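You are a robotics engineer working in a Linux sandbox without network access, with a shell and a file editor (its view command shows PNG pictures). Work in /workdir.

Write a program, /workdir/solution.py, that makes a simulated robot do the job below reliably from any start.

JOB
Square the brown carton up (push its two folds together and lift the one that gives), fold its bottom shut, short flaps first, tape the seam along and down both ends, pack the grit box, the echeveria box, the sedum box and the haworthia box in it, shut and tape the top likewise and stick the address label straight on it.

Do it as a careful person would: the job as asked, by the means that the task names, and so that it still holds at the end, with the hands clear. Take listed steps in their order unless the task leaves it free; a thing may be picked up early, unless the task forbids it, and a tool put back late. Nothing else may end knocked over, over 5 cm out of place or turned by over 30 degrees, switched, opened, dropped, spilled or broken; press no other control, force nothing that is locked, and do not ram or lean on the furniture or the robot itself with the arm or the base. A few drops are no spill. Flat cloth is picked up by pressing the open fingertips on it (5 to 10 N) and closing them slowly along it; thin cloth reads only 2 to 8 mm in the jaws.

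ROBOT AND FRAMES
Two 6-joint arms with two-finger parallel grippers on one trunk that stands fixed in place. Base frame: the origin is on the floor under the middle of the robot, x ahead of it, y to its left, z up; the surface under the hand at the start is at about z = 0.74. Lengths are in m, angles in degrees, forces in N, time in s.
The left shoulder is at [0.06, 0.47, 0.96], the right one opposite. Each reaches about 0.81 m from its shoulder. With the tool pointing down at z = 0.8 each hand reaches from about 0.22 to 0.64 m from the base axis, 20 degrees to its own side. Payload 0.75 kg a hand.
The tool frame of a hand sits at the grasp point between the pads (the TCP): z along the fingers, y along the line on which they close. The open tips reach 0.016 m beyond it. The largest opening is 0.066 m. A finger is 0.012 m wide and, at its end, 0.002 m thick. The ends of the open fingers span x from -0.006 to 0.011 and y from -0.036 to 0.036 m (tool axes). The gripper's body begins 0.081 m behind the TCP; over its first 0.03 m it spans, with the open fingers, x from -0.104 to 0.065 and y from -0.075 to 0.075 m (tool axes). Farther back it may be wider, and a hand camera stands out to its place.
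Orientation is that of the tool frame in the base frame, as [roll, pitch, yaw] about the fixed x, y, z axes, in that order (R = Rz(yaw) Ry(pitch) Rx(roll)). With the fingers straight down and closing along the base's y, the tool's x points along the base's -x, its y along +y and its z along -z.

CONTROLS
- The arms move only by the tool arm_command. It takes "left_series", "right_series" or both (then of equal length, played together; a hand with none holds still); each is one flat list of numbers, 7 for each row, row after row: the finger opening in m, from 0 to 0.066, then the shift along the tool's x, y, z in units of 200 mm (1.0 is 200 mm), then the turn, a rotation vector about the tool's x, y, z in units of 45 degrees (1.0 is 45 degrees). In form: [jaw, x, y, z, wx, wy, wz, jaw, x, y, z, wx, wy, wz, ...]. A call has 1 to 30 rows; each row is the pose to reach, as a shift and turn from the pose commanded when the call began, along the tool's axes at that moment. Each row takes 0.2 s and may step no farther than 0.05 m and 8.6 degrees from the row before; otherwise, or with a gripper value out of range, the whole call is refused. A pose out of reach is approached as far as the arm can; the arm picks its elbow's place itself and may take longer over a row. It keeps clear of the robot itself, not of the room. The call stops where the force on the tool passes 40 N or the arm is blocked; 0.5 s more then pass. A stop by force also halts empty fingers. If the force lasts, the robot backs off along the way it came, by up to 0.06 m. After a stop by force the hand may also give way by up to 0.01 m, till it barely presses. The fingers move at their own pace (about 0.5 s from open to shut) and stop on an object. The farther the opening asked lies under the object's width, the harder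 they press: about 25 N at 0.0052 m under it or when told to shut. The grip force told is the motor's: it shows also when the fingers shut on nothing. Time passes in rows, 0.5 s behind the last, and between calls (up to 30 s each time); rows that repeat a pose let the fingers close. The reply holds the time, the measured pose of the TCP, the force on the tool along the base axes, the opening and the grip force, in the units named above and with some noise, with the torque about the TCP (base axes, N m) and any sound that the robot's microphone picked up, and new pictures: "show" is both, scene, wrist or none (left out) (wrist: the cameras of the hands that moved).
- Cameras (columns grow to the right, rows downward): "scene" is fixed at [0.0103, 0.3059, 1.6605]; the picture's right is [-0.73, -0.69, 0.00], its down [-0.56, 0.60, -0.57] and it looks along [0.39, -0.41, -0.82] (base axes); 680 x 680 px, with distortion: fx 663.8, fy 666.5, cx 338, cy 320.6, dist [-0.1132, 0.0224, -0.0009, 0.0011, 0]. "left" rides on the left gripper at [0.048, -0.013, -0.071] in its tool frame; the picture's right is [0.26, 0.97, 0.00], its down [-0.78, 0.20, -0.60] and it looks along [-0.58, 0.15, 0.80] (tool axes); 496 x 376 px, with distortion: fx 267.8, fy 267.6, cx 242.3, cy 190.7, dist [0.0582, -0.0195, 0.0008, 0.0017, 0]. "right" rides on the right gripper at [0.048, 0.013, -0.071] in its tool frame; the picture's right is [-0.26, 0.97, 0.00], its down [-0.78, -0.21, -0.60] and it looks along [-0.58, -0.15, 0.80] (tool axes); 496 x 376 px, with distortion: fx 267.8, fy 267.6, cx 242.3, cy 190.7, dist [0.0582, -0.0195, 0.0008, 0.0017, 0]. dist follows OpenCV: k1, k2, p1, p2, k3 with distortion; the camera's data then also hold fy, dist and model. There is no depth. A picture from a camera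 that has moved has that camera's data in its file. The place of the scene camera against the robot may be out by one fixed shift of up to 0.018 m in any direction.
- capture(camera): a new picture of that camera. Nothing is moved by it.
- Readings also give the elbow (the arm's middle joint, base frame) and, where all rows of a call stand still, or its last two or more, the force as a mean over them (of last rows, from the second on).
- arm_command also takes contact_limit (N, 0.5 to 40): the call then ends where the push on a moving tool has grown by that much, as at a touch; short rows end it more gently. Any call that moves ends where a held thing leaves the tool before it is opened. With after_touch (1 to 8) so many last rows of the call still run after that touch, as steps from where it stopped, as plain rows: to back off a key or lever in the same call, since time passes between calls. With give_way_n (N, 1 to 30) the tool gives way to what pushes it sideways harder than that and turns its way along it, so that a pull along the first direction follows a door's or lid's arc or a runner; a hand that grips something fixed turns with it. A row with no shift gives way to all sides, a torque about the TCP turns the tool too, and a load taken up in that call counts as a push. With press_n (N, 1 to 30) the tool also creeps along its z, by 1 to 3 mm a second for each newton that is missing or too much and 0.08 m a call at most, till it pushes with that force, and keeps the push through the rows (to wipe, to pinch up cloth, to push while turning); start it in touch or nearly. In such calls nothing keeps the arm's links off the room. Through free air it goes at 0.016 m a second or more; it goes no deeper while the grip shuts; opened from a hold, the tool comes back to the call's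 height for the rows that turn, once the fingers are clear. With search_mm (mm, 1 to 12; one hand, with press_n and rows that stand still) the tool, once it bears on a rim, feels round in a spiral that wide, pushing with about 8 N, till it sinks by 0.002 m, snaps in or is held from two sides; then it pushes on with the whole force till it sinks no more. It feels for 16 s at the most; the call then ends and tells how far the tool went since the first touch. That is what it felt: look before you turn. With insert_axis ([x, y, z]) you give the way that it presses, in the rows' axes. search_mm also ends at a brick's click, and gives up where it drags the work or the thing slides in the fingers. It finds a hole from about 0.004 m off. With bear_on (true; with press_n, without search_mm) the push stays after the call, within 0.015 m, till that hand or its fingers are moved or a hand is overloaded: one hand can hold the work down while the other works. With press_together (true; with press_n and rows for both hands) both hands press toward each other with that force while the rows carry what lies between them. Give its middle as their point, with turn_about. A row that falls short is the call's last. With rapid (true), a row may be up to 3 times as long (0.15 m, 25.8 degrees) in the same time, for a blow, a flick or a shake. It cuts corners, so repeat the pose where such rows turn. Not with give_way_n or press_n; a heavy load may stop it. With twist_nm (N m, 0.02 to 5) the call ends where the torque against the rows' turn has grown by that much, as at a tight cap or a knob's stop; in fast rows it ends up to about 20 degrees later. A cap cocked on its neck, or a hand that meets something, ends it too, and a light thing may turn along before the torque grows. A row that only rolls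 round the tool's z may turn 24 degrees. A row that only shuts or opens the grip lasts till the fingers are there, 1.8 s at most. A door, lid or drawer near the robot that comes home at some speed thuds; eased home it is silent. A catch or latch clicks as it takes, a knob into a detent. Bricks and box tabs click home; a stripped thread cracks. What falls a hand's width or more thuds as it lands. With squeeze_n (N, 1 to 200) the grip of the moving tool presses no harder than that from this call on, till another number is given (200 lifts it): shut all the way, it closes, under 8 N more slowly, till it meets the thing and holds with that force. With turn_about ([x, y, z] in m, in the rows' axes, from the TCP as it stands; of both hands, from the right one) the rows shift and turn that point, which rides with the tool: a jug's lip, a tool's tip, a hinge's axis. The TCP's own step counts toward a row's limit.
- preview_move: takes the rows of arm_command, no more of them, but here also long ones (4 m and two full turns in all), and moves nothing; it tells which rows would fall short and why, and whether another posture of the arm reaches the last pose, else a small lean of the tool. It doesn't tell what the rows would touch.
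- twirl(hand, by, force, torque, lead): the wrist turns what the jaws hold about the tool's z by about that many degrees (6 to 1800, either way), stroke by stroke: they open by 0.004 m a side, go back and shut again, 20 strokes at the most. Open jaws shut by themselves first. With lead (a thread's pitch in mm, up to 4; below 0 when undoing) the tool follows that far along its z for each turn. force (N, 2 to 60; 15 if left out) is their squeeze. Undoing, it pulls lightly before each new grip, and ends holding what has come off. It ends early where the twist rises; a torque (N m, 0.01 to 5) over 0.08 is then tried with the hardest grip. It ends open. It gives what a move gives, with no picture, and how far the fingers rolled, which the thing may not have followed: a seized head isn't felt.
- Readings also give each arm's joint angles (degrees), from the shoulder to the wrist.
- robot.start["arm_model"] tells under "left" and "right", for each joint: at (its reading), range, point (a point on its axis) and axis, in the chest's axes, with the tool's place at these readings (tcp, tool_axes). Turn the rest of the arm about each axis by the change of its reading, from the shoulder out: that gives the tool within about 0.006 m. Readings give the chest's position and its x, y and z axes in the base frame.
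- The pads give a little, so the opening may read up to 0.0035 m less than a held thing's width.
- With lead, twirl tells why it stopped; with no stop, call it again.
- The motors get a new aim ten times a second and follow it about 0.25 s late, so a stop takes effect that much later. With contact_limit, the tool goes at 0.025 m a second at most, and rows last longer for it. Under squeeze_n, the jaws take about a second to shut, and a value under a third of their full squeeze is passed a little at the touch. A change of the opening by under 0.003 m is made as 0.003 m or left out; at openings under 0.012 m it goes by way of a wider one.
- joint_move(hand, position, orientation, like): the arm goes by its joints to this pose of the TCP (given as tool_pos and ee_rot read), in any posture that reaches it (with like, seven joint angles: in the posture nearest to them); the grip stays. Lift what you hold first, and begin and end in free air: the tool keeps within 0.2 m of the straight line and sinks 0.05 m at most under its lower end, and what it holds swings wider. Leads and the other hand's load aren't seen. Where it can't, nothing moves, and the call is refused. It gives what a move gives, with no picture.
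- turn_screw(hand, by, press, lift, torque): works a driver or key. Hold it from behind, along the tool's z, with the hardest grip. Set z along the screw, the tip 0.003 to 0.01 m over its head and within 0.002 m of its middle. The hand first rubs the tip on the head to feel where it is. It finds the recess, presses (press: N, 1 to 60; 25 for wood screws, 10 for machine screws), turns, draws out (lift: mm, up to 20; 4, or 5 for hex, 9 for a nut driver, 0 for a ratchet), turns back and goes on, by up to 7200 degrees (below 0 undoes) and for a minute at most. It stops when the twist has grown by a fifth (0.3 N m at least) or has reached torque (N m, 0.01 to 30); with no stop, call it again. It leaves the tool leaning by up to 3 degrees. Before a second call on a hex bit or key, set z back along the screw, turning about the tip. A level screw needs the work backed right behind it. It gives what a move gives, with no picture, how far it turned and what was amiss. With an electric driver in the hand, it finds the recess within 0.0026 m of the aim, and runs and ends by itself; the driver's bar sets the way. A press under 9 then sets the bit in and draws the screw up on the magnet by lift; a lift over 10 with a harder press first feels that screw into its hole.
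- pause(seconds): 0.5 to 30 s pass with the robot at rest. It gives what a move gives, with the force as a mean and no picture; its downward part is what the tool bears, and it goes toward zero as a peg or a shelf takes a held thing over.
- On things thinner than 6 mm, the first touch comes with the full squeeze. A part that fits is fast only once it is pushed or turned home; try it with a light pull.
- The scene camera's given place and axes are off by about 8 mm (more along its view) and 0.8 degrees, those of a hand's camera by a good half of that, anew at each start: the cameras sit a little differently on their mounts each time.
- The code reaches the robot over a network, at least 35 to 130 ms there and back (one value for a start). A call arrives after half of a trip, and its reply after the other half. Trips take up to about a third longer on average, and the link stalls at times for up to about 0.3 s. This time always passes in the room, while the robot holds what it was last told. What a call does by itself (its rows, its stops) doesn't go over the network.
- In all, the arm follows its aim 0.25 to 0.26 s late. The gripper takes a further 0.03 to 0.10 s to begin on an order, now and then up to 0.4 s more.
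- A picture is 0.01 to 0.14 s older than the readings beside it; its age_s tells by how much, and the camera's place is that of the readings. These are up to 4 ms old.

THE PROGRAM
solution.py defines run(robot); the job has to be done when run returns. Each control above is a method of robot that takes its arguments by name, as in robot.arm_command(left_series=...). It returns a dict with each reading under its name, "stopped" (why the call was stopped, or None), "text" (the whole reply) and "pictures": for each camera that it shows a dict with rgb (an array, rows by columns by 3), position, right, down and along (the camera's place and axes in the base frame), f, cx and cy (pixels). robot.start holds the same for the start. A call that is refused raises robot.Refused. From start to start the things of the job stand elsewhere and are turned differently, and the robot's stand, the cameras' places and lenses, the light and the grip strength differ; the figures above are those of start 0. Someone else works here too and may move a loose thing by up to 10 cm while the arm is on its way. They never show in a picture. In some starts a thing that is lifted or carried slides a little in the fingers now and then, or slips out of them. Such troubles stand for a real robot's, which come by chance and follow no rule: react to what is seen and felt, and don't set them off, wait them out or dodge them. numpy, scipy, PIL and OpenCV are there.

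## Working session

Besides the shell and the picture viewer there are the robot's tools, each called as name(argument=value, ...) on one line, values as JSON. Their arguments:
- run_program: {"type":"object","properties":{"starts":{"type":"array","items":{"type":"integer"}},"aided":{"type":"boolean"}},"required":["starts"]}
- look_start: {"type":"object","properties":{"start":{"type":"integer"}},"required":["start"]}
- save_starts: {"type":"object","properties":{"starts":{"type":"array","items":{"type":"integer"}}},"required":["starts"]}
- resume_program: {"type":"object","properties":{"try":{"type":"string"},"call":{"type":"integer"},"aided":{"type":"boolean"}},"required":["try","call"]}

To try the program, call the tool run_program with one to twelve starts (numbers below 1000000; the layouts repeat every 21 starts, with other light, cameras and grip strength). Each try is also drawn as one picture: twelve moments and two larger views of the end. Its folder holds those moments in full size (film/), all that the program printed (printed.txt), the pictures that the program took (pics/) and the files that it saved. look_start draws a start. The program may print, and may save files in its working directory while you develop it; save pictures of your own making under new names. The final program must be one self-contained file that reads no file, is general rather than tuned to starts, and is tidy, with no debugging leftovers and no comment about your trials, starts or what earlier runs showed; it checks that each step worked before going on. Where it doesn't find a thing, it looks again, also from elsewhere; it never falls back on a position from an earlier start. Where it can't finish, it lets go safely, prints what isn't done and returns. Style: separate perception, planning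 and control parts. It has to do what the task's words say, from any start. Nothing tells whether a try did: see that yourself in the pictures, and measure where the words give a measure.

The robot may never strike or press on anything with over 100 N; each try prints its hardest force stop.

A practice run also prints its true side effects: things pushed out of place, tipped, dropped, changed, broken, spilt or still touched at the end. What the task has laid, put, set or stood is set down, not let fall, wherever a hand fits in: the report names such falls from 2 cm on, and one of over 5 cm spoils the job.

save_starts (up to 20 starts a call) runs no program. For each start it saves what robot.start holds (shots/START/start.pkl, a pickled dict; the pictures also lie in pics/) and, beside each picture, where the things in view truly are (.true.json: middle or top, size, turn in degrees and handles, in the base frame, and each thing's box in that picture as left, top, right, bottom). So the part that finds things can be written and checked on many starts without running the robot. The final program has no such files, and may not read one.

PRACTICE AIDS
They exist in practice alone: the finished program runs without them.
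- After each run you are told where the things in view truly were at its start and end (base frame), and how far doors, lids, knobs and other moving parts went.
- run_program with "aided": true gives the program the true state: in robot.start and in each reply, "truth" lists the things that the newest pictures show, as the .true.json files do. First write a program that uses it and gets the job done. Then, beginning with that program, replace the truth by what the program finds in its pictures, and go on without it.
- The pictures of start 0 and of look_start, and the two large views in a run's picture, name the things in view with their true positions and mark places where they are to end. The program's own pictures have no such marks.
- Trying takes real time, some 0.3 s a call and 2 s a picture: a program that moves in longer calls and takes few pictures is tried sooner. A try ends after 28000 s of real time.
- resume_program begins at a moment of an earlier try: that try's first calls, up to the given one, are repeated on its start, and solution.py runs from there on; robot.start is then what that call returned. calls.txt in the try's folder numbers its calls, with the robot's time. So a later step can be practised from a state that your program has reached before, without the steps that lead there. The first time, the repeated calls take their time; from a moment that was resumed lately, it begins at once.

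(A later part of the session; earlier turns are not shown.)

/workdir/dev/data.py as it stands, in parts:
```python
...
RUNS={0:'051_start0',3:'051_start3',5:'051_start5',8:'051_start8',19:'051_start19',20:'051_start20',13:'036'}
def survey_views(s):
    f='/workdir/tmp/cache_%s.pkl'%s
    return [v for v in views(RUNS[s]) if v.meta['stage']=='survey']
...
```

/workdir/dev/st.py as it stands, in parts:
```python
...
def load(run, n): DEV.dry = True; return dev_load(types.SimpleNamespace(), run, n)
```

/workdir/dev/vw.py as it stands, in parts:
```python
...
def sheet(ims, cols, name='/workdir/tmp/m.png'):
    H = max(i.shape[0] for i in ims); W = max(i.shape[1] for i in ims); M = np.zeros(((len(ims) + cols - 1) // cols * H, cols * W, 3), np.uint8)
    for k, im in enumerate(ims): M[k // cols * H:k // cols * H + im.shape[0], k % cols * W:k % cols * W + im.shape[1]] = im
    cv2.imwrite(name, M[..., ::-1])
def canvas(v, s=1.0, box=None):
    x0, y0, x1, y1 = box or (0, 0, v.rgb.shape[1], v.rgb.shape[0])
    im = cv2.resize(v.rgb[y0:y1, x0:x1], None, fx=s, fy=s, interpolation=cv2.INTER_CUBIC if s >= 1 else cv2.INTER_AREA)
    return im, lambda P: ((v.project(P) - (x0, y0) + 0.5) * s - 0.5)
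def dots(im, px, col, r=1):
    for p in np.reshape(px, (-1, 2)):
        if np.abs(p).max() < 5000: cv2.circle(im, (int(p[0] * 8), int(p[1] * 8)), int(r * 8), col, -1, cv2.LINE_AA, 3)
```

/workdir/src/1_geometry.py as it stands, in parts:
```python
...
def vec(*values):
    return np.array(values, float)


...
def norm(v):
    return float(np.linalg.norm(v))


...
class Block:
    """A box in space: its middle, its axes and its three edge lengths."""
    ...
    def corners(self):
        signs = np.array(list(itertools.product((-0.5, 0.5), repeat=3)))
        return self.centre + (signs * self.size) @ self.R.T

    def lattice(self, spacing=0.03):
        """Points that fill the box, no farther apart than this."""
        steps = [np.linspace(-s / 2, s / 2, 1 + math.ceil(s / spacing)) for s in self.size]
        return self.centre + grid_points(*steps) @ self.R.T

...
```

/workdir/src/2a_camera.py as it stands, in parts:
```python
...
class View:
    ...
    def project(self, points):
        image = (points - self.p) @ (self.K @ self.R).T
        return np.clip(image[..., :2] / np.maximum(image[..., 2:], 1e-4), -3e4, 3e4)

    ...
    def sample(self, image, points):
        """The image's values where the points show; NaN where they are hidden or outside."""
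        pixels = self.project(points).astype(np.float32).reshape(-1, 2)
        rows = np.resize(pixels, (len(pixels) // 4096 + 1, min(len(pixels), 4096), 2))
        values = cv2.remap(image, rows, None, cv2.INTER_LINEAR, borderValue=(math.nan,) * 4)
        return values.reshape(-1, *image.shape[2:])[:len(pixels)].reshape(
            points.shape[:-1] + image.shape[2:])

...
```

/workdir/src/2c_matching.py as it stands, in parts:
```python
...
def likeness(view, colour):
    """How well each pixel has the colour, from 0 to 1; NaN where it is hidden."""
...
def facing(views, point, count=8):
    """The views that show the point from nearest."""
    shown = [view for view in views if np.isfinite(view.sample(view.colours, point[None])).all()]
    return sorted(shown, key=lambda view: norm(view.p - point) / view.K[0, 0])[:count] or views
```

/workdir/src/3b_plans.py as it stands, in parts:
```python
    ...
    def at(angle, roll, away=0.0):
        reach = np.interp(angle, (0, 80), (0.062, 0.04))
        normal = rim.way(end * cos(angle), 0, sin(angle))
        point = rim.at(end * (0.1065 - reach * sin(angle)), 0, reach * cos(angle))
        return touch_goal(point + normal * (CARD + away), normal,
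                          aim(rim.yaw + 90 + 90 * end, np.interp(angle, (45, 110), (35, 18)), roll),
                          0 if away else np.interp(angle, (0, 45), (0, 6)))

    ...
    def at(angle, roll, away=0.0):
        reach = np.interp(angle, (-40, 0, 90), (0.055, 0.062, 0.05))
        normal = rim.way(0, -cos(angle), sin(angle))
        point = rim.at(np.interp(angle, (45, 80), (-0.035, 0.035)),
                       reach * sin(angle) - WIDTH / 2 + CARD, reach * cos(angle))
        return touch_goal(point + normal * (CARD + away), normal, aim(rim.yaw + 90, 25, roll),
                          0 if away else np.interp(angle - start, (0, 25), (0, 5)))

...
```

```bash
cd /workdir; cat src/5_job.py; cat dev/harness.py; cat dev/cheat.py; cat dev/dry.py; cat go py dev/st.py dev/build.py dev/data.py dev/vw.py; cat tmp/a.py
```

```text
# ----------------------------------------------------------------------------
# The job
# ----------------------------------------------------------------------------

class Job:
    def __init__(self, robot):
        self.calibration = Calibration()
        self.arms = Arms(robot, self.calibration)
        self.things = {}
        self.carton = None

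    def blocks(self, *without):
        plates = self.carton.plates() if self.carton and "carton" not in without else []
        return [BOARD] + plates + [b for name, b in self.things.items() if name not in without]

    @property
    def rim(self):
        return self.carton.rim

    def reach(self, hand, way, *without):
        """Bring the hand to the start of the way, in the posture that follows it best."""
        q, comfort = best_posture(hand, way)
        if comfort < -9:
            raise Failure(f"the {hand} arm cannot follow its way from {np.round(way[0].p, 2)}")
        if way[0].jaw is not None and way[0].jaw != self.arms.goal(hand).jaw:
            self.arms.grip(hand, way[0].jaw, rows=1)
        self.arms.travel(hand, q, self.blocks(*without))

    def park(self, *hands):
        for hand in hands or HANDS:
            self.arms.travel(hand, PARKED[hand], self.blocks())

    def look_from(self, hand, *viewpoint_arguments):
        self.reach(hand, [viewpoint(*viewpoint_arguments)])
        return self.arms.view(hand)

    def survey(self):
        arms = self.arms
        self.things = {"all": Block(vec(0.5, 0, 0.78), np.eye(3), vec(0.6, 1.6, 0.08))}
        self.park()
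        views = [arms.view("scene")]
        for hand in HANDS:
            for q in SURVEY[hand]:
                arms.travel(hand, vec(*q), self.blocks())
                views.append(arms.view(hand))
            self.park(hand)
        self.calibration.solve(views)
        for hand in HANDS:
            arms.rest_here(hand)
        for hand, x, y, *angles in OVERVIEWS:
            self.make_way(hand)
            views.append(self.look_from(hand, vec(x, y, TABLE), *angles))
        views.append(arms.view("scene"))
        self.things = self.find_things(views)

    def square(self):
        arms, flat = self.arms, self.flat
        stop = fold_stop(flat)
        beside = fold_pusher(flat, 0.278, 0.001, 0, down=4)
        angles = (6, 10, 15, 20, 25, 32, 40, 48, 55, 60, 70, 78, 84, 90)
        lift = [fold_lifter(flat, angle) for angle in angles]
        over = [fold_lifter(flat, angle)[0] for angle in range(100, 141, 8)]
        ways = {"left": [stop.shifted(0.08 * UP), stop.shifted(0.012 * UP)],
                "right": [beside.shifted(0.08 * UP),
                          beside.shifted(0.012 * UP)]}
        self.reach("left", ways["left"])
        self.reach("right", ways["right"] + [goal for goal, _ in lift] + over)
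        arms.move(**ways, speed=0.08)
        arms.move(left=stop, right=beside, speed=0.02); self.note("down")
        arms.move(left=[fold_stop(flat, f) for f in (0, 8, 14)], speed=0.015,
                  right=[fold_pusher(flat, 0.258, 0.001, 0, down=3),
                         fold_pusher(flat, 0.255, 0.002, 8), fold_pusher(flat, 0.254, 0.005, 14)]); self.note("pushed")
        for part in (lift[:3], lift[3:7], lift[7:11], lift[11:]):
            arms.move(left=[fold_stop(flat, f) for _, f in part], right=[g for g, _ in part], speed=0.025); self.note("lift")
        arms.move(left=[stop.shifted(-0.01 * flat.R[:, 0] + 0.01 * UP),
                        stop.shifted(-0.1 * flat.R[:, 0] + 0.12 * UP)], speed=0.1)
        self.park("left")
        arms.move(right=over, speed=0.03); self.note("over")
        arms.pause(12)
        back = over[-2::-1] + [fold_lifter(flat, 85)[0].shifted(0.01 * UP)]
        arms.move(right=back + [back[-1].shifted(0.04 * flat.R[:, 0] + 0.05 * UP)], speed=0.04); self.note("free")
        self.see_lying()

    def stand(self):
        arms = self.arms
        enter, carry, leave = standing_ways(self.things["carton"], WORK_PLACE)
        self.park("left")
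        self.reach("right", enter + carry + leave)
        arms.move(right=enter[1:], speed=0.08)
        arms.grip("right", 0.0); self.note("pinched")
        arms.move(right=carry[:-1], speed=0.08, spin=25); self.note("turned")
        arms.move(right=carry[-1], speed=0.03)
        arms.grip("right", 0.03)
        arms.move(right=leave, speed=0.1); self.note("free")
        self.see_standing()

    def fold_short_flaps(self, most):
        arms = self.arms
        ways = {hand: short_flap_way(self.rim, hand, most) for hand in HANDS}
        for hand in HANDS:
            self.reach(hand, ways[hand])
        arms.move(**{hand: ways[hand][1] for hand in HANDS})
        arms.move(**{hand: ways[hand][2:-3] for hand in HANDS}, speed=0.06); self.note("in")
        arms.pause(10)
        arms.move(**{hand: ways[hand][-3:] for hand in HANDS}, speed=0.06); self.note("free")
        self.carton.flaps[[RIGHT, LEFT]] = 75

    def fold_long_flaps(self):
        arms, rim, flaps = self.arms, self.rim, self.carton.flaps
        wedge, near = wedge_way(rim), near_flap_way(rim, flaps[NEAR])
        enter = [flap_pinch(rim, flaps[FAR], 0.05, back) for back in (0.07, 0)]
        fold = [flap_pinch(rim, angle, 0.0) for angle in np.linspace(flaps[FAR], 39, 5)]
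        further = [flap_pinch(rim, angle, 0.0) for angle in (52, 65)]
        self.reach("left", enter + fold + further)
        self.reach("right", wedge)
        arms.move(left=enter, speed=0.06)
        arms.move(right=wedge, speed=0.06); self.note("wedged")
        arms.grip("left", 0.0); print(arms.opening("left"))
        arms.move(left=fold, speed=0.04, spin=20); self.note("far folded")
        arms.move(right=wedge[::-1], speed=0.08)
        arms.move(left=further, speed=0.04, spin=20); self.note("wedge out")
        flaps[FAR] = 65
        self.reach("right", near)
        arms.move(right=near[1])
        arms.move(right=near[2:-5], left=[against(further[-1], g) for g in near[2:-5]], speed=0.05); self.note("near half")
        arms.move(right=near[-5:-1], left=[against(further[-1], g) for g in near[-5:-1]], speed=0.05); self.note("near folded")
        arms.move(left=flap_pinch(rim, 42, 0.0), spin=20)
        arms.grip("left", 0.02)
        arms.move(left=flap_pinch(rim, 42, 0.02, 0.07), speed=0.06); self.note("left out")
        flaps[[FAR, NEAR]] = 40, 90
        press = seam_press_way(rim)
        self.reach("left", press + steady_way(rim))
        arms.move(left=press, speed=0.08); self.note("pressed")
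        arms.move(right=near[-1]); self.note("free")
        flaps[:] = 90

    def take_gun(self):
        arms, gun = self.arms, self.things["gun"]
        grip = gun_grip(gun)
        self.reach("right", [grip.shifted(0.09 * UP), grip, grip.shifted(0.15 * UP)])
        arms.move(right=grip, speed=0.08)
        arms.grip("right", 0.0, rows=5)
        R = aim(0, 49.5, 180).T
        self.held_gun = Block(R @ (ROLLER - vec(-0.046, -0.015, 0)), R, np.zeros(3))
        arms.load["right"] = Load(3.8, R @ vec(0.076, 0.017, 0), self.held_gun.centre)
        arms.move(right=grip.shifted(0.06 * UP, jaw=0.0), speed=0.03)
        arms.move(right=arms.easiest("right", gun_turns(gun)), speed=0.1)
        self.see_held_gun()

    def roll(self, *stations, speed=0.04):
        self.arms.move(right=gun_way(self.held_gun, self.rim, *stations), speed=speed, spin=20)
        self.note_gun(stations[-1])

    def tape_first(self):
        wall, top = 0.1255, 0.0145
        self.roll((0.2, 0.03, 0), (0.16, -0.05, -45), speed=0.12)
        self.roll((0.16, -0.05, -45), (wall, -0.05, -45), (wall, -0.05, -45, -7))
        self.roll((wall, -0.05, -45, -7), (wall, -0.04, -45, -7, 3), (wall, 0.03, -20, -7, 2), (0.105, 0.036, -5, 0, 1))
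        self.roll((0.105, 0.036, -5, 0, 1), (0.09, 0.036, 10), (0.09, top, 15), (0.09, top, 15, 0, -7))
        self.roll((0.09, top, 15, 0, -7), (0.085, top, 15, -3, -7), (0.02, top, 5, -3, -7), (0.02, top, 5, 0, -7))

    def tape_second(self):
        arms = self.arms
        wall, top = 0.1255, 0.0145
        press, steady = seam_press_way(self.rim), steady_way(self.rim)
        arms.move(left=[press[-1].shifted(0.02 * UP), press[-1].shifted(self.rim.way(-0.02, 0.06, 0.03), jaw=0.0)] + steady, speed=0.08); self.note("steady")
        self.roll((0.02, top, 5, -3, -7), (-0.095, top, 45, -3, -7))
        self.roll((-0.095, top, 45, -3, -7), (-0.138, top, 56, -3, -6))
        self.roll((-0.138, top, 56, -3, -6), (-0.138, -0.002, 58), (-wall, -0.002, 58, 9))
        self.roll((-wall, -0.002, 58, 9), (-wall, -0.01, 58, 9, -3), (-wall, -0.046, 58, 9, -3), (-wall, -0.046, 58, 9))
        self.roll((-wall, -0.046, 58, 9), (-wall, -0.044, 42, 6), (-wall - 0.003, -0.042, 32, 6))
        self.roll((-wall - 0.003, -0.042, 32, 6), (-0.155, -0.04, 30), (-0.165, 0.05, 30), (-0.15, 0.11, 30), speed=0.08)

    def put_gun_back(self):
        arms, gun = self.arms, self.things["gun"]
        self.roll((-0.15, 0.11, 30), (-0.05, 0.09, 10), (0.2, 0.06, 0), speed=0.12)
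        arms.move(left=steady_way(self.rim)[::-1], speed=0.08)
        grip = replace(gun_grip(gun), jaw=0.0)
        arms.move(right=arms.easiest("right", [way[::-1] + [grip.shifted(0.02 * UP)] for way in gun_turns(gun)]), speed=0.12)
        arms.move(right=grip, speed=0.02); self.note("gun down")
        arms.load["right"] = Load()
        arms.grip("right", 0.045)
        arms.shift("right", 0.09 * UP, speed=0.08); self.note("gun free")

    def turn_over(self):
        arms, rim = self.arms, self.rim
        ways = turning_ways(rim, WORK_PLACE)
        for hand in HANDS:
            self.reach(hand, [goal for way in ways.values() for goal in way[hand]])
        for name, way in ways.items():
            arms.move(**way, speed=0.025 if name in ("clamp", "down") else 0.07, spin=30); self.note(name)
        self.see_standing(0.1)

    def spread_flaps(self):
        arms = self.arms
        ways = {hand: spreading_way(self.rim, hand) for hand in HANDS}
        for hand in HANDS:
            self.reach(hand, ways[hand])
        arms.move(**{hand: ways[hand][1] for hand in HANDS}, speed=0.08); self.note("inside")
        arms.lead(6, **{hand: ways[hand][2:-2] for hand in HANDS}); self.note("out")
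        arms.pause(5)
        arms.move(**{hand: ways[hand][-2:] for hand in HANDS}, speed=0.06); self.note("free")
        self.carton.flaps[[FAR, NEAR]] = -25, -40

    def take_box(self, hand, name, grasp):
        """Lift the box; False if it was not where it had been, or did not stay in the fingers."""
        arms, planned = self.arms, self.things[name]
        self.make_way(hand)
        self.reach(hand, grasp.way(planned))
        box = self.see_box(name, hand)
        if norm(box.centre - planned.centre) > 0.015 or abs(wrap(box.yaw - planned.yaw)) > 12:
            return False
        way = grasp.way(box)
        arms.move(**{hand: way}, speed=0.08); self.note("at box", hand)
        if arms.grip(hand, 0.0, BOX_SQUEEZE, 6) > box.size[1] - 0.008:
            held = grasp.held(box.size)
            arms.load[hand] = Load(1.2, held.centre, outline=held.lattice())
            arms.move(**{hand: replace(way[0], jaw=0.0)}, speed=0.08); self.note("lifted %.4f" % arms.opening(hand), hand)
            if self.holds(hand, box.size[1]):
                return True
        self.let_go(hand, way[0])
        return False

    def holds(self, hand, width):
        return width - 0.006 < self.arms.opening(hand) < OPEN - 0.004

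    def let_go(self, hand, *way, jaw=OPEN):
        self.arms.grip(hand, jaw)
        self.arms.load[hand] = Load()
        self.arms.move(**{hand: [replace(goal, jaw=jaw) for goal in way]}, speed=0.1)

    def make_way(self, hand):
        """Draw the other arm back."""
        if np.abs(self.arms.state[OTHER[hand]].q - PARKED[OTHER[hand]]).max() > 5:
            self.park(OTHER[hand])

    def put_box(self, hand, name, way, jaw):
        """Set the held box down at the way's end; False if it was lost before."""
        arms, way = self.arms, [replace(goal, jaw=0.0) for goal in way]
        self.reach(hand, way, name)
        arms.move(**{hand: way[:-1]}, speed=0.1)
        arms.move(**{hand: way[-1].shifted(-0.002 * UP)}, speed=0.05); self.note("down", hand)
        held = self.holds(hand, self.things[name].size[1])
        self.let_go(hand, *way[-2::-1], jaw=jaw); self.note("free", hand)
        return held

    def transfer(self, name, spots):
        """Take a box to the best of the rated spots; False if no hand can."""
        plan = best_transfer(self.things[name], spots, Room(self.blocks(name)))
        if plan is not None:
            hand, grasp, place = plan; print("   transfer", name, hand, grasp, place.centre, round(place.yaw))
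            if (self.take_box(hand, name, grasp)
                    and self.put_box(hand, name, grasp.settled().way(place), OPEN)):
                self.things[name] = place
        return plan is not None

    def pack_box(self, slot, name):
        for _ in range(6):
            box, room = self.things[name], Room(self.blocks(name))
            grasps = rated_grasps("right", box, PACKING_GRASPS, room)
            if grasps:
                grasp = grasps[0][1]; print("   pack", name, grasps[0])
                way = packing_way(self.rim, slot, grasp.held(box.size))
                if (self.take_box("right", name, grasp)
                        and self.put_box("right", name, way, box.size[1] + 0.008)):
                    del self.things[name]
                    return
            elif not (self.transfer(name, handover_spots(box.size, self.table, room))
                      or self.transfer(name, spare_spots(box, self.table, room))):
                break
        raise Failure(f"the {name} box could not be packed")

    def pack(self):
        for slot, name in enumerate(BOX_SIZES):
            self.pack_box(slot, name)

    def stick_label(self):
        arms, rim = self.arms, self.rim
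        room = Room(self.blocks("label", "carton"))
        ways = max((label_ways(self.things["label"], rim, roll) for roll in (-90, 90)),
                   key=lambda ways: merit("left", sum(ways.values(), []), room))
        self.reach("left", sum(ways.values(), []), "label")
        self.look_from("right", self.things["label"].centre, 70, 35, 0.3); self.arms.view("left")
        arms.move(left=ways["enter"], speed=0.06); self.peek()
        print(arms.grip("left", 0.0, rows=5)); self.peek()
        for g in ways["peel"]:
            arms.move(left=g, speed=0.04); self.peek()
        self.look_from("right", rim.at(0, LABEL_SIDE, 0.02), 60, 25, 0.3)
        arms.move(left=ways["bring"], speed=0.08); self.peek()
        for g in ways["lay"]:
            arms.move(left=g, speed=0.03); self.peek()
        self.reach("right", [label_press(rim, 0.03, 0.03, rise=0.06), label_press(rim, -0.045, 0.03)])
        arms.move(right=[label_press(rim, 0.03, 0.03, rise=0.01), label_press(rim, 0.03, 0.03)], speed=0.05); self.peek()
        for g in ways["leave"]:
< truncated lines 295-327 >
...: j.arms.reading.pop(k, None)
    return j
def dev_note(r):
    for t in r.get('truth') or []: DEV.truth[t['name'].replace('brown carton ', '')] = dict(t, n=DEV.n)
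_call, _view = Arms.call, Arms.view
def _dev_call(self, name, **kw):
    if DEV.root is not None: dev_save()
    try: r = _call(self, name, **kw)
    except Exception as e: print('   REFUSED', name, str(e)[:200]); raise
    DEV.n += 1; dev_note(r); self.reading.pop('pictures', None); self.reading.pop('truth', None)
    odd = {k: x for k, x in r.items() if k not in ('text', 'truth', 'pictures', 'time', 'taken') and x is not None and not k.startswith(('left_', 'right_', 'chest', 'left joints', 'right joints', 'stops so', 'stopped in'))}
    if odd: print('   call', DEV.n, str(odd)[:130])
    return r
def _dev_view(self, name, picture=None):
    picture = picture or self.call('capture', camera=name)['pictures'][name]; v = _view(self, name, picture)
    DEV.views.append(dict(n=DEV.n, stage=DEV.stage, name=name, told=v.told, K=v.K, dist=picture['dist'], read={h: self.read_joints(h) for h in HANDS}, jaw={h: self.opening(h) for h in HANDS}, truth=dict(DEV.truth), sum=int(np.asarray(picture['rgb']).astype(np.int64).sum())))
    return v
Arms.call, Arms.view = _dev_call, _dev_view
def tube():
    t = DEV.truth; L, R_ = vec(*t['left wall']['centre']), vec(*t['right wall']['centre'])
    X = unit(R_ - L); Z = -vec(*t['left wall']['axis']); Z = unit(Z - X * (Z @ X))
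    return (L + R_) / 2, np.column_stack([X, np.cross(Z, X), Z])
def flaps(which=''):
    return ' '.join('%s=%d%s' % (''.join(w[0] for w in k.split()), round(t['now']), '' if DEV.n - t.get('n', 0) < 1 else '?') for k, t in sorted(DEV.truth.items()) if 'now' in t and (which in k or k == 'left wall'))
def tell(a, tag='', hands=HANDS, which=''):
    if DEV.dry: return
    c, K = tube()
    print(DEV.n, tag, *['%s e%s F%s' % (h[0].upper(), np.round((a.pose(h).p - a.goal(h).p) * 1000).astype(int), np.round(a.force(h)).astype(int)) for h in hands], np.round(c, 3), 'yaw %.0f Z%s' % (heading(K[:, 0]), np.round(K[:, 2], 2)), flaps(which))
def _note(self, tag, cam='scene'):
    self.arms.view('scene'); tell(self.arms, tag, HANDS if cam == 'scene' else [cam], which=DEV.mem.get('which', 'bottom'))
    if cam != 'scene' and not DEV.dry: print('      ', *['%s %s %d %d' % (k[:4], np.round((vec(*t['centre']) - self.rim.centre) @ self.rim.R * 1000).astype(int), wrap(t['yaw'] - self.rim.yaw, 180), t['tilt']) for k, t in DEV.truth.items() if k.endswith(' box') and t['n'] == DEV.n and self.carton and norm(vec(*t['centre']) - self.arms.pose(cam).p) < 0.25])
Job.note = _note
def stage(j, name, *args):
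    DEV.stage = name; print('== %s at call %d, t=%.0f' % (name, DEV.n, j.arms.reading['time'])); return getattr(j, name)(*args)
def run(robot):
    t = _time.time()
    try: trial(robot)
    finally:
        if DEV.root is not None:
            dev_save(); print('end at call', DEV.n, 'real %.0f s' % (_time.time() - t))
            if not DEV.dry: _pk.dump((DEV.root.calibration.x, DEV.views), open('views.pkl', 'wb'))
def _tb(k):
    t = DEV.truth[k]; return Block(vec(*t['centre']), rz(t['yaw']), vec(*t['size']))
def _find_things(self, views):
    T = {k: _tb(k + ' box') for k in BOX_SIZES if k + ' box' in DEV.truth}
    for k, n in (('gun', 'red tape gun'), ('feeder', 'label feeder'), ('label', 'address label')):
        if n in DEV.truth: T[k] = _tb(n)
    f = _tb('brown carton'); self.flat = Block(vec(*f.centre[:2], TABLE), f.R, np.zeros(3))
    T['carton'] = Block(self.flat.at(0.075, 0, 0.004), f.R, vec(0.37, 0.246, 0.008)); return T
def _see_lying(self):
    self.things['carton'] = Block(self.flat.at(-0.01, 0, 0.075), self.flat.R @ rx(90), vec(0.26, 0.157, 0.246))
    p = self.things['carton'].centre
    self.look_from('right', p, 50, 35, 0.36); self.look_from('left', p, -50, 35, 0.38); self.note('lying')
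    c, K = tube(); yaw = heading(K[:, 0])
    if not DEV.dry: self.things['carton'] = Block(c, rz(yaw) @ rx(90), vec(0.225, 0.156, 0.246))
def _see_standing(self, top=HEIGHT + FLAP):
    self.things.pop('carton', None); self.carton = Carton(Block(WORK_PLACE.at(0, 0, top), WORK_PLACE.R, np.zeros(3)), depth=top)
    p = WORK_PLACE.at(0, 0, top - 0.03)
    self.look_from('right', p, 75, 35, 0.33); self.look_from('left', p, -65, 35, 0.35); self.note('standing')
    self.true_rim(top)
def _true_rim(self, top):
    c, K = tube(); yaw = -48 + wrap(heading(K[:, 0]) + 48, 180)
    if DEV.dry: c, yaw = WORK_PLACE.centre, -48
    self.carton.rim = Block(vec(c[0], c[1], TABLE + top), rz(yaw), np.zeros(3))
Job.true_rim = _true_rim
Job.find_things, Job.see_lying, Job.see_standing = _find_things, _see_lying, _see_standing

def true_gun(a):
    g = DEV.truth['red tape gun']; P = a.pose('right'); c, h = ((vec(*x) - P.p) @ P.R for x in (g['centre'], g['handles'][0]))
    u = unit(c - h); z = unit(np.cross(u, vec(0, -1, 0))); T = np.column_stack([u, np.cross(z, u), z]) @ rz(-10.3)
    return Block(c + T @ ROLLER, T, np.zeros(3)), g['n'] == DEV.n
def _see_held_gun(self):
    self.arms.view('right'); b, fresh = true_gun(self.arms); print('   held gun', self.held_gun.centre.round(3), 'true', b.centre.round(3), fresh, 'turn', turn_of(self.held_gun.R.T @ b.R).round(1))
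    if fresh and not DEV.dry: self.held_gun = b
def _note_gun(self, st):
    a = self.arms; a.view('scene')
    if DEV.dry: return
    b, fresh = true_gun(a); P = a.pose('right'); c, K = tube(); u = (P.R @ b.R)[:, 0] @ self.rim.R
    loc = lambda b: np.round((P.p + P.R @ b.centre - self.rim.centre) @ self.rim.R * 1000).astype(int)
    print(DEV.n, 'aim', np.round(vec(*st[:2]) * 1000), st[2], 'fk', loc(self.held_gun), 'true' if fresh else 'old', loc(b), 'k %.0f' % math.degrees(math.atan2(u[0], -u[2])), 'F', np.round(a.force('right') @ self.rim.R).astype(int), 'w %.4f' % a.opening('right'), 'carton', np.round((c - self.rim.centre) @ self.rim.R * 1000).astype(int), '%.0f' % wrap(heading(K[:, 0]) - self.rim.yaw, 180), flaps(DEV.mem.get('which', 'bottom')))
Job.see_held_gun, Job.note_gun = _see_held_gun, _note_gun

def _see_box(self, name, hand):
    self.arms.view(hand); old = self.things[name]
    if DEV.dry: return old
    b = _tb(name + ' box'); b.R = rz(old.yaw + wrap(b.yaw - old.yaw, 180)); print('   box', name, 'off', ((b.centre - old.centre) * 1000).round(), round(wrap(b.yaw - old.yaw)), DEV.truth[name + ' box']['n'] == DEV.n)
    self.things[name] = b; return b
Job.see_box = _see_box
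def _peek(self):
    a = self.arms; a.view('right'); a.view('scene')
    if DEV.dry: return
    t = DEV.truth['address label']; P = a.pose('left')
    print(DEV.n, 'label rim', ((vec(*t['centre']) - self.rim.centre) @ self.rim.R * 1000).round(), 'tool', ((vec(*t['centre']) - P.tip) @ P.R * 1000).round(), 'yaw', round(t['yaw'] - self.rim.yaw), 'tilt', t['tilt'], t['n'] == DEV.n, 'w %.4f' % a.opening('left'), 'eL', (a.lag('left') * 1000).round(), 'eR', (a.lag('right') * 1000).round())
Job.peek = _peek
"""run solution.py against an ideal mock robot (catches errors and reach failures)"""
import sys; sys.path.insert(0, '/workdir/dev')
import runpy, os, sys, pickle, numpy as np, io, contextlib
from scipy.spatial.transform import Rotation
os.makedirs('/tmp/dry', exist_ok=True); os.chdir('/tmp/dry')
G = runpy.run_path('/workdir/solution.py'); G = G['run'].__globals__
START = pickle.load(open('/workdir/shots/13/start.pkl', 'rb'))
class Mock:
    class Refused(Exception): pass
    start = START; width = 0.0
    def arms(s):
        r = G['DEV'].root; return getattr(r, 'arms', r)
    def out(s, h, p, R, jaw, near):
        q = G['inverse_near'](h, p, R, near)
        if q is None: print('   MOCK: out of reach', h, p); q = near
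        return {h + '_tool_pos': list(p), h + '_ee_rot': list(Rotation.from_matrix(R).as_euler('xyz', True)), h + '_joint angles': list(np.insert(q, 2, 0)), h + '_grip_width': jaw or s.width}
    def arm_command(s, **k):
        r = {'stopped': None}; a = s.arms()
        if 'squeeze_n' in k: s.width = 0.0465 if k['squeeze_n'] < 100 else 0.0
        for h in ('left', 'right'):
            if h + '_series' in k:
                rows = np.reshape(k[h + '_series'], (-1, 7)); st = a.state[h].sent; q = a.read_joints(h); assert len(rows) <= 30
                for row in rows:
                    p, R = st.p + st.R @ row[1:4] * 0.2, st.R @ G['turned'](row[4:] * 45); o = s.out(h, p, R, row[0], q); q = np.delete(o[h + '_joint angles'], 2)
                r.update(o)
        s.check(r)
        return r
    def check(s, r):
        a = s.arms(); q = {h: np.delete(r.get(h + '_joint angles', a.reading[h + '_joint angles']), 2) + a.calibration.offsets(h) for h in ('left', 'right')}
        L, R = (G['body_spheres'](h, q[h], a.state[h].sent.jaw) for h in q); g = (G['cdist'](L[0], R[0]) - L[1][:, None] - R[1]).min()
        if g < 0.03: print('   MOCK: arms %.0f mm apart after call' % (g * 1000), G['DEV'].n + 1)
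    def joint_move(s, hand, position, orientation, like):
        return dict(s.out(hand, np.array(position), Rotation.from_euler('xyz', orientation, True).as_matrix(), s.arms().opening(hand), np.delete(like, 2)), stopped=None)
    def capture(s, camera): return {'pictures': START['pictures'], 'stopped': None}
    def pause(s, seconds): return {'stopped': None}
G['DEV'].dry = True; G['Calibration'].solve = lambda *a: None
from plan_view import truth; START['truth'] = list(truth(13).values())
G['run'](Mock()); print('dry run ok, calls up to', G['DEV'].n)
#!/bin/sh
cd /workdir && python3 dev/build.py dev/harness.py dev/cheat.py tmp/e.py && python3 dev/dry.py 2>&1 | tail -${1:-8}
#!/bin/sh
PYTHONPATH=/workdir/dev:$PYTHONPATH exec python3 "$@"
"""offline: load a saved state.  from st import *; j = load('036', 124)"""
import sys, pickle, types; sys.path.insert(0, '/workdir/dev')
import build as _b
exec(compile(_b.source() + open('/workdir/dev/harness.py').read() + open('/workdir/dev/cheat.py').read(), 'all_src', 'exec'))
def load(run, n): DEV.dry = True; return dev_load(types.SimpleNamespace(), run, n)
import glob, sys
def source(): return '\n\n'.join(open(f).read().rstrip('\n') + '\n' for f in sorted(glob.glob('/workdir/src/*.py')))
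if __name__ == '__main__':
    text = source()
    for extra in sys.argv[1:]: text += '\n\n' + open(extra).read()
    open('/workdir/solution.py', 'w').write(text); compile(text, 'solution.py', 'exec')
"""survey data set with truth"""
from vw import *
from lay import layout
RUNS={0:'051_start0',3:'051_start3',5:'051_start5',8:'051_start8',19:'051_start19',20:'051_start20',13:'036'}
def survey_views(s):
    f='/workdir/tmp/cache_%s.pkl'%s
    return [v for v in views(RUNS[s]) if v.meta['stage']=='survey']
def true_things(T):
    B=lambda t: Block(vec(*t['centre']),rz(t['yaw']),vec(*t['size']))
    th={k:B(T[k+' box']) for k in BOX_SIZES if k+' box' in T}
    for k,m in (('gun','red tape gun'),('feeder','label feeder'),('label','address label')):
        if m in T: th[k]=B(T[m])
    if 'inside' in T:
        i=T['inside']; R=rz(i['yaw']); c=vec(*i['top'][:2],TABLE)+R@vec(0,0.042,0)
        th['flat']=Block(c+R@vec(0.075,0,0.005),R,vec(.37,.246,.01))
    return th
def mask_of(v,b,grow=0):
    m=np.zeros(v.free.shape,np.uint8); C=replace(b,size=np.maximum(b.size+2*grow*vec(1,1,0),1e-4)).corners()
    if ((C-v.p)@v.R[2]).min()>0.03 and np.abs(v.project(C)).max()<1500: cv2.fillConvexPoly(m,cv2.convexHull(v.project(C).astype(np.int32)),1)
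    return m>0
def gauge(found,true):
    A=np.array([complex(*found[k].centre[:2]) for k in found]); B=np.array([complex(*true[k].centre[:2]) for k in found])
    r=((A-A.mean())*np.conj(B-B.mean())).sum(); r/=abs(r); a=math.degrees(np.angle(r))
    def to(b): z=(complex(*b.centre[:2])-B.mean())*r+A.mean(); return Block(vec(z.real,z.imag,b.centre[2]),rz(a)@b.R,b.size)
    return to,(A.mean()-B.mean())*1000,a
def err(b,t,per=180): return '%s%+.1f'%(np.round((b.centre-t.centre)@t.R*1000,1)[:2],wrap(b.yaw-t.yaw,per))
"""load the views of a run: V = views('042') -> list of View with .meta, calibrated"""
from st import *
import glob, pickle
def views(run, cal=None):
    d = glob.glob('/workdir/runs/%s*' % run)[0]; x, M = pickle.load(open(d + '/views.pkl', 'rb'))
    F = sorted(glob.glob(d + '/pics/*.png'), key=lambda f: int(f.split('/')[-1].split('_')[0])); ims = {}
    for f in F:
        im = cv2.imread(f)[..., ::-1].copy(); ims.setdefault(int(im.astype(np.int64).sum()), (im, f))
    C = Calibration(); C.x = x if cal is None else cal; out = []
    for m in M:
        if m['sum'] not in ims: continue
        K = m['K']; pic = dict(rgb=ims[m['sum']][0], position=m['told'][0], right=m['told'][1][0], down=m['told'][1][1], along=m['told'][1][2], f=K[0, 0], fy=K[1, 1], cx=K[0, 2], cy=K[1, 2], dist=m['dist'])
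        v = View(m['name'], pic, None if m['name'] == 'scene' else m['read'][m['name']]); C.place(v)
        v.meta = m; v.file = ims[m['sum']][1]; v.q = {h: m['read'][h] + C.offsets(h) for h in HANDS}; hide_robot(v, v.q, m['jaw']); out.append(v)
    return out
def sheet(ims, cols, name='/workdir/tmp/m.png'):
    H = max(i.shape[0] for i in ims); W = max(i.shape[1] for i in ims); M = np.zeros(((len(ims) + cols - 1) // cols * H, cols * W, 3), np.uint8)
    for k, im in enumerate(ims): M[k // cols * H:k // cols * H + im.shape[0], k % cols * W:k % cols * W + im.shape[1]] = im
    cv2.imwrite(name, M[..., ::-1])
def canvas(v, s=1.0, box=None):
    x0, y0, x1, y1 = box or (0, 0, v.rgb.shape[1], v.rgb.shape[0])
    im = cv2.resize(v.rgb[y0:y1, x0:x1], None, fx=s, fy=s, interpolation=cv2.INTER_CUBIC if s >= 1 else cv2.INTER_AREA)
    return im, lambda P: ((v.project(P) - (x0, y0) + 0.5) * s - 0.5)
def dots(im, px, col, r=1):
    for p in np.reshape(px, (-1, 2)):
        if np.abs(p).max() < 5000: cv2.circle(im, (int(p[0] * 8), int(p[1] * 8)), int(r * 8), col, -1, cv2.LINE_AA, 3)
from data import *
import time
G=pickle.load(open('/workdir/tmp/gauged.pkl','rb')); rng=np.random.default_rng(0)
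for s in RUNS:
    V=survey_views(s); th={k:Block(*b) for k,b in G[s].items()}; S=Scene(); t0=time.time(); S.table=find_table(V)
    ok=[S.find(k,V) for k in ('flat','gun','label','sedum','haworthia','echeveria','grit')]
    print(s,all(ok),'%.0fs'%(time.time()-t0),max(round(1000*norm(S.things[k].centre-th[k].centre),1) for k in S.things),*['%s %.2f'%(k[:4],S.refit(k,V)[1]) for k in S.things])
    for k in ('label','sedum','haworthia','echeveria','grit','gun'):
        o=[]; w=[]
        for v in V:
            if np.isfinite(v.sample(v.colours,th[k].corners())).all():
                b,su=S.refit(k,[v]); o.append((su,1000*norm(b.centre-th[k].centre)))
                keep=S.things[k]; a=rng.uniform(0,360); S.things[k]=replace(keep,centre=keep.centre+rng.uniform(.025,.1)*rz(a)[:,0]); w.append(S.refit(k,[v])[1]); S.things[k]=keep
        o=np.array(o).reshape(-1,2)
        if len(o): print('    %s n=%d sure %s err %s | wrong %s'%(k[:4],len(o),np.percentile(o[:,0],[0,20,50]).round(2),np.percentile(o[:,1],[50,80,100]).round(1),np.percentile(w,[50,80,100]).round(2)))
```

```bash
cd /workdir; tail -12 src/5_job.py; head -28 dev/harness.py; cat tmp/e.py; ls runs | tail -20; nproc; free -g; cat dev/chk.py dev/lay.py dev/plan_view.py dev/crop.py
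```

```text
        for g in ways["peel"]:
            arms.move(left=g, speed=0.04); self.peek()
        self.look_from("right", rim.at(0, LABEL_SIDE, 0.02), 60, 25, 0.3)
        arms.move(left=ways["bring"], speed=0.08); self.peek()
        for g in ways["lay"]:
            arms.move(left=g, speed=0.03); self.peek()
        self.reach("right", [label_press(rim, 0.03, 0.03, rise=0.06), label_press(rim, -0.045, 0.03)])
        arms.move(right=[label_press(rim, 0.03, 0.03, rise=0.01), label_press(rim, 0.03, 0.03)], speed=0.05); self.peek()
        for g in ways["leave"]:
            arms.move(left=g, speed=0.03); self.peek()
        arms.move(right=label_press(rim, -0.043, 0.03), speed=0.04); self.peek()
        arms.move(right=label_press(rim, -0.043, 0.03, rise=0.06), speed=0.06); self.peek()
import pickle as _pk, types as _ty, time as _time
np.set_printoptions(precision=4, suppress=True, linewidth=170)
_G = globals()
class _P(_pk.Pickler):
    def persistent_id(s, o):
        if o is DEV.robot: return 'robot'
        if isinstance(o, type) and _G.get(o.__name__) is o and o.__module__ == Goal.__module__: return 'cls:' + o.__name__
class _U(_pk.Unpickler):
    def persistent_load(s, k): return DEV.robot if k == 'robot' else _G[k[4:]]
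DEV = _ty.SimpleNamespace(robot=None, n=0, truth={}, root=None, mem={}, views=[], stage='', dry=False)
def dev_save():
    if DEV.dry: return
    with open('st_%d.pkl' % DEV.n, 'wb') as f: _P(f).dump((DEV.root, DEV.truth, DEV.mem))
def dev_load(robot, run, n):
    import glob
    DEV.robot = robot; DEV.n = n
    DEV.root, DEV.truth, DEV.mem = _U(open(glob.glob('/workdir/runs/%s*/st_%d.pkl' % (run, n))[0], 'rb')).load()
    for st in DEV.root.arms.state.values():
        for g in (st.goal, st.sent): g.__dict__.setdefault('twist', np.zeros(3))
    a = DEV.root.arms; a.load = {h: l if isinstance(l, Load) else Load(*(l or ())) for h, l in a.load.items()}
    j = DEV.root
    if 'carton' not in j.__dict__:
        j.carton = None
        if 'rim' in j.__dict__:
            rim = j.__dict__.pop('rim'); j.carton = Carton(rim, depth=rim.centre[2] - TABLE); j.things.pop('carton', None)
    j.__dict__.setdefault('table', Block(vec(0.65, -0.2, 0.24), np.eye(3), vec(0.8, 1.3, 1)))
    return DEV.root
def dev_new(robot):
def trial(robot):
    j = dev_new(robot); Job.find_things = lambda s, v: {}
    stage(j, 'survey'); print(j.calibration.x.round(3), len(j.calibration.landmarks), [round(1000 * j.calibration.tool_spread(h, PARKED[h]), 1) for h in HANDS])
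037_start13
038_start13
039_start13
040_start13
041_start13
042_start13
043_start13
044_start13
045_start13
046_start13
047_start13
048_start13
049_start13
050_start13
051_start0
051_start19
051_start20
051_start3
051_start5
051_start8
2
               total        used        free      shared  buff/cache   available
Mem:               3           0           3           0           0           3
Swap:              0           0           0
"""dense clearance checks for designed ways"""
from st import *
import st as _st
def dense(jaw):
    F=[]
    for s in (-1,1):
        e=finger_points(jaw,s,np.linspace(0,0.095,25)).reshape(-1,4,3); F.append(np.linspace(e[:,:,None],e[:,None],6).reshape(-1,3))
    F=np.unique(np.vstack(F).round(4),axis=0)
    B=np.vstack([grid_points(np.linspace(-.035,.015,11),np.linspace(-.075,.075,31),np.linspace(-.081,-.115,8)),
       grid_points(np.linspace(.015,.066,8),np.linspace(-.024,.024,7),np.linspace(-.078,-.1,5)),
       np.linspace(HOUSING[:,None],HOUSING[None],6).reshape(-1,3), grid_points(np.linspace(-.035,.03,7),np.linspace(-.04,.04,9),np.linspace(-.115,-.2,9))])
    return F,B
def flap_block(rim,side,angle):
    # side: 0 right,1 far,2 left,3 near ; angle>0 inward
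    R=rim.R@rz(90*side); half=(LENGTH,WIDTH)[side%2]/2; span=(WIDTH,LENGTH)[side%2]
    F=R@ry(-angle)
    return Block(rim.centre+R@vec(half,0,0)+F@vec(0,0,FLAP/2),F,vec(CARD,span,FLAP))
def wall_blocks(rim):
    return [flap_block(Block(rim.centre,rim.R,0),s,180) for s in range(4)]
def gaps(goal,blocks,jaw=None):
    F,B=dense(goal.jaw if jaw is None else jaw); out=[]
    for P in (F,B):
        W=goal.p+P@goal.R.T; out.append([int(round(b.distance(W).min()*1000)) for b in blocks]+[int((W[:,2].min()-TABLE)*1000)])
    return out
def pair(ways):
    paths={h:max((follow(h,densified(ways[h]),inverse(h,ways[h][0].p,ways[h][0].R,f)) for f in (0,1)),key=lambda p:min(ease(p),20)) for h in ways}
    out={h:'ease %.0f room %.0f'%(ease(p),1000*min(Room([]).gap(*body_spheres(h,q,ways[h][0].jaw)) for q in p)) if p is not None else None for h,p in paths.items()}
    if len(ways)==2 and all(out.values()):
        g=[]
        for a,b in zip(*ways.values()):
            S=[body_spheres(h,inverse(h,x.p,x.R),x.jaw) for h,x in zip(ways,(a,b))]; g.append(int(1000*(cdist(S[0][0],S[1][0])-S[0][1][:,None]-S[1][1]).min()))
        out['apart']=min(g)
    return out
from st import *
from plan_view import truth
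def layout(n):
    T=truth(n); B=lambda t: Block(vec(*t['centre']),rz(t['yaw']),vec(*t['size']))
    th={k:B(T[k+' box']) for k in BOX_SIZES if k+' box' in T}
    for k,m in (('gun','red tape gun'),('feeder','label feeder'),('label','address label')):
        if m in T: th[k]=B(T[m])
    flat=Block(vec(*T['brown carton']['centre'][:2],TABLE),rz(T['brown carton']['yaw']),np.zeros(3)) if 'brown carton' in T else None
    return th,flat
import json, glob, sys, numpy as np, cv2
sys.path.insert(0,'/workdir/dev')
from kin import *
def truth(n):
    T={}
    for f in glob.glob('/workdir/shots/%d/pics/*.true.json'%n):
        d=json.load(open(f)); d=d if isinstance(d,list) else d['things']
        for t in d: T[t['name']]=t
    return T
if __name__=='__main__':
    tiles=[]
    for n in range(20):
        T=truth(n); S=330; im=np.full((230,400,3),255,np.uint8)
        px=lambda p:(int((0.47-p[1])*S),int((0.86-p[0])*S))
        def rect(c,yaw,x0,x1,y0,y1,col):
            P=[np.array(c[:2])+Rz(yaw)[:2,:2]@vec(a,b) for a,b in((x0,y0),(x1,y0),(x1,y1),(x0,y1))]
            cv2.polylines(im,[np.array([px(p) for p in P])],True,col,1,cv2.LINE_AA)
        for x in (0.3,0.5,0.7): cv2.line(im,px((x,0.5)),px((x,-0.8)),(225,225,225))
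        for y in (-0.4,-0.2,0,0.2,0.4): cv2.line(im,px((0.1,y)),px((0.9,y)),(225,225,225) if y else (170,170,170))
        for h in SHOULDER: cv2.circle(im,px(SHOULDER[h]),int(0.595*S),(255,200,200))
        for k,t in T.items():
            if k=='brown carton': rect(t['centre'],t['yaw'],-.11,.26,-.123,.123,(0,80,160)); rect(t['centre'],t['yaw'],-.11,.11,-.048,.048,(0,80,160))
            elif 'carton' not in k and 'size' in t and 'centre' in t:
                a,b=t['size'][:2]; rect(t['centre'],t['yaw'],-a/2,a/2,-b/2,b/2,{'g':(90,90,90),'e':(0,160,0),'s':(0,200,220),'h':(200,0,200),'r':(0,0,255)}.get(k[0],(0,0,0)))
        cv2.putText(im,str(n),(3,15),0,0.5,(0,0,0)); cv2.rectangle(im,(0,0),(399,229),(0,0,0)); tiles.append(im)
        print(n,sorted(k for k in T if 'carton' not in k and 'box' not in k), [ (T[k]['centre'][:2],T[k]['yaw']) for k in ('red tape gun',) if k in T])
    cv2.imwrite('/workdir/tmp/m.png',np.vstack([np.hstack(tiles[i:i+4]) for i in range(0,20,4)]))
import sys, cv2, numpy as np, glob
# usage: crop.py run cols scale x0 y0 x1 y1 index...   (index: position in the sorted picture list; crop applies to scene pictures)
run, cols, sc = sys.argv[1], int(sys.argv[2]), float(sys.argv[3]); x0, y0, x1, y1 = map(int, sys.argv[4:8])
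F = sorted(glob.glob('/workdir/runs/%s*/pics/*.png' % run), key=lambda f: int(f.split('/')[-1].split('_')[0])); ims = []
for i in (map(int, sys.argv[8:]) if sys.argv[8:] else range(len(F))):
    im = cv2.imread(F[i]); W, H = int((x1 - x0) * sc), int((y1 - y0) * sc)
    if 'scene' in F[i]: im = cv2.resize(im[y0:y1, x0:x1], (W, H), interpolation=cv2.INTER_CUBIC)
    else: k = min(W / im.shape[1], H / im.shape[0]); im = cv2.resize(im, None, fx=k, fy=k, interpolation=cv2.INTER_AREA if k < 1 else cv2.INTER_CUBIC)[:H, :W]
    cv2.putText(im, '%d %s' % (i, F[i].split('/')[-1][:-4]), (4, 14), 0, 0.45, (0, 255, 255), 1); ims.append(im)
H = max(i.shape[0] for i in ims); W = max(i.shape[1] for i in ims); M = np.zeros(((len(ims) + cols - 1) // cols * H, cols * W, 3), np.uint8)
for k, im in enumerate(ims): M[k // cols * H:k // cols * H + im.shape[0], k % cols * W:k % cols * W + im.shape[1]] = im
cv2.imwrite('/workdir/tmp/m.png', M)
```

```bash
cd /workdir; cat > tmp/b.py <<'E'
from data import *
G=pickle.load(open('/workdir/tmp/gauged.pkl','rb'))
ims=[]
for s in (5,8):
    V=survey_views(s); th={k:Block(*b) for k,b in G[s].items()}
    b=th['sedum']; F=facing(V,b.centre,6)
    for v in F:
        c=v.project(b.centre).astype(int); r=55
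        x0=int(np.clip(c[0]-r,0,v.rgb.shape[1]-2*r)); y0=int(np.clip(c[1]-r,0,v.rgb.shape[0]-2*r))
        im,P=canvas(v,2,(x0,y0,x0+2*r,y0+2*r)); dots(im,P(b.corners()),(255,0,0),1.2); ims.append(im)
        top=Block(b.at(0,0,.02),b.R,vec(.06,.03,0)).lattice(.01)
        print(s,v.name,np.nanmedian(v.sample(v.colours,top),0).round(2), np.nanmean(v.sample(likeness(v,'yellow'),top)).round(2))
sheet(ims,6)
E
./py tmp/b.py
```

```text
5 left [ 0.04 -0.15  5.54] 0.12
5 left [ 0.03 -0.2   5.53] 0.39
5 right [-0.03 -0.05  5.56] 0.01
5 left [-0.01 -0.12  5.51] 0.19
5 left [ 0.01 -0.19  5.51] 0.35
5 left [-0.01 -0.19  5.47] 0.44
8 left [ 0.01 -0.16  5.55] 0.18
8 left [ 0.01 -0.04  5.58] 0.11
8 left [ 0.02 -0.1   5.57] 0.16
8 left [ 0.01 -0.05  5.58] 0.12
8 right [-0.03 -0.1   5.57] 0.08
8 left [ 0.01 -0.07  5.58] 0.09
```

View /workdir/tmp/m.png

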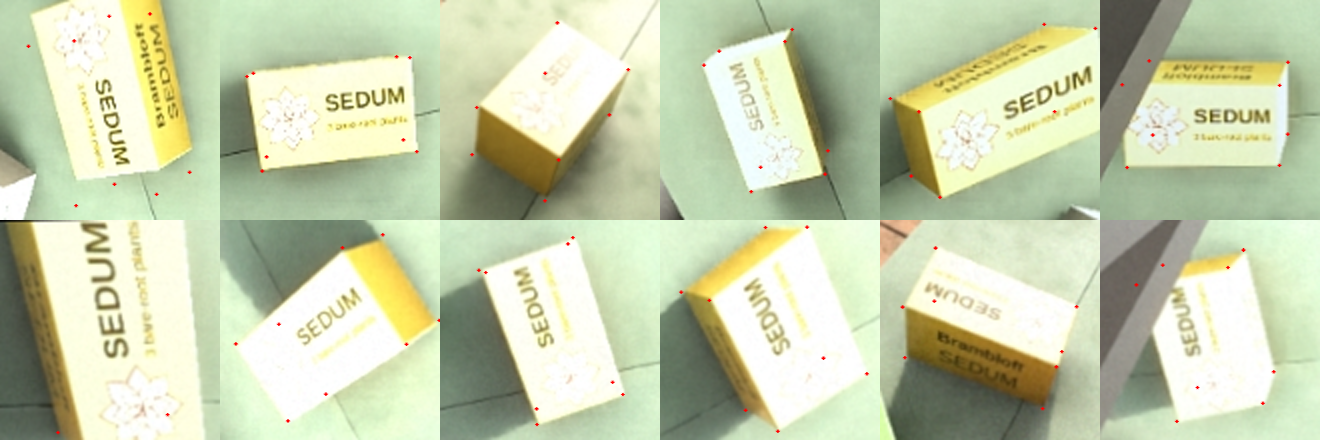

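```bash
cd /workdir; cat > tmp/b.py <<'E'
from data import *
for s in RUNS:
    V=survey_views(s); last={}
    for i,v in enumerate(V):
        for k,t in v.meta['truth'].items():
            if 'centre' in t:
                p=vec(*t['centre'])
                if k in last and norm(p-last[k])>0.003: print(s,i,v.name,v.meta['n'],k,last[k],p,t.get('yaw'))
                last[k]=p
E
./py tmp/b.py; cat runs/051_start5/calls.txt | head -70; ls runs/051_start5
```

```text
1 1.1 s joint_move
2 2.2 s joint_move
3 3.5 s joint_move
4 4.6 s joint_move
5 5.8 s joint_move
6 5.9 s capture
7 7.1 s joint_move
8 8.2 s joint_move
9 9.4 s joint_move
10 9.4 s capture
11 11.5 s joint_move
12 11.5 s capture
13 13.3 s joint_move
14 13.3 s capture
15 14.6 s joint_move
16 15.8 s joint_move
17 15.9 s capture
18 17.1 s joint_move
19 18.3 s joint_move
20 18.4 s capture
21 19.7 s joint_move
22 21.0 s joint_move
23 21.1 s capture
24 22.5 s joint_move
25 23.9 s joint_move
26 25.3 s joint_move
27 26.7 s joint_move
28 28.1 s joint_move
29 28.2 s capture
30 30.0 s joint_move
31 31.8 s joint_move
32 33.6 s joint_move
33 33.7 s capture
34 35.4 s joint_move
35 37.0 s joint_move
36 38.7 s joint_move
37 38.8 s capture
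38 40.1 s joint_move
39 41.4 s joint_move
40 42.7 s joint_move
41 44.0 s joint_move
42 45.3 s joint_move
43 46.5 s joint_move
44 47.8 s joint_move
45 49.0 s joint_move
46 49.0 s capture
47 50.8 s joint_move
48 50.9 s capture
49 52.9 s joint_move
50 55.0 s joint_move
51 55.9 s joint_move
52 55.9 s capture
53 58.0 s joint_move
54 60.1 s joint_move
55 60.1 s capture
56 61.4 s joint_move
57 62.6 s joint_move
58 63.9 s joint_move
59 65.1 s joint_move
60 65.1 s capture
61 66.4 s joint_move
62 67.6 s joint_move
63 68.8 s joint_move
64 68.9 s capture
65 70.5 s joint_move
66 72.2 s joint_move
67 72.2 s capture
68 74.1 s joint_move
69 75.9 s joint_move
70 76.0 s capture
calls.txt
film
film.png
pics
printed.txt
solution.py
st_0.pkl
st_1.pkl
st_10.pkl
st_100.pkl
st_11.pkl
st_12.pkl
st_13.pkl
st_14.pkl
st_15.pkl
st_16.pkl
st_17.pkl
st_18.pkl
st_19.pkl
st_2.pkl
st_20.pkl
st_21.pkl
st_22.pkl
st_23.pkl
st_24.pkl
st_25.pkl
st_26.pkl
st_27.pkl
st_28.pkl
st_29.pkl
st_3.pkl
st_30.pkl
st_31.pkl
st_32.pkl
st_33.pkl
st_34.pkl
st_35.pkl
st_36.pkl
st_37.pkl
st_38.pkl
st_39.pkl
st_4.pkl
st_40.pkl
st_41.pkl
st_42.pkl
st_43.pkl
st_44.pkl
st_45.pkl
st_46.pkl
st_47.pkl
st_48.pkl
st_49.pkl
st_5.pkl
st_50.pkl
st_51.pkl
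st_52.pkl
st_53.pkl
st_54.pkl
st_55.pkl
st_56.pkl
st_57.pkl
st_58.pkl
st_59.pkl
st_6.pkl
st_60.pkl
st_61.pkl
st_62.pkl
st_63.pkl
st_64.pkl
st_65.pkl
st_66.pkl
st_67.pkl
st_68.pkl
st_69.pkl
st_7.pkl
st_70.pkl
st_71.pkl
st_72.pkl
st_73.pkl
st_74.pkl
st_75.pkl
st_76.pkl
st_77.pkl
st_78.pkl
st_79.pkl
st_8.pkl
st_80.pkl
st_81.pkl
st_82.pkl
st_83.pkl
st_84.pkl
st_85.pkl
st_86.pkl
st_87.pkl
st_88.pkl
st_89.pkl
st_9.pkl
st_90.pkl
st_91.pkl
st_92.pkl
st_93.pkl
st_94.pkl
st_95.pkl
st_96.pkl
st_97.pkl
st_98.pkl
st_99.pkl
views.pkl
```

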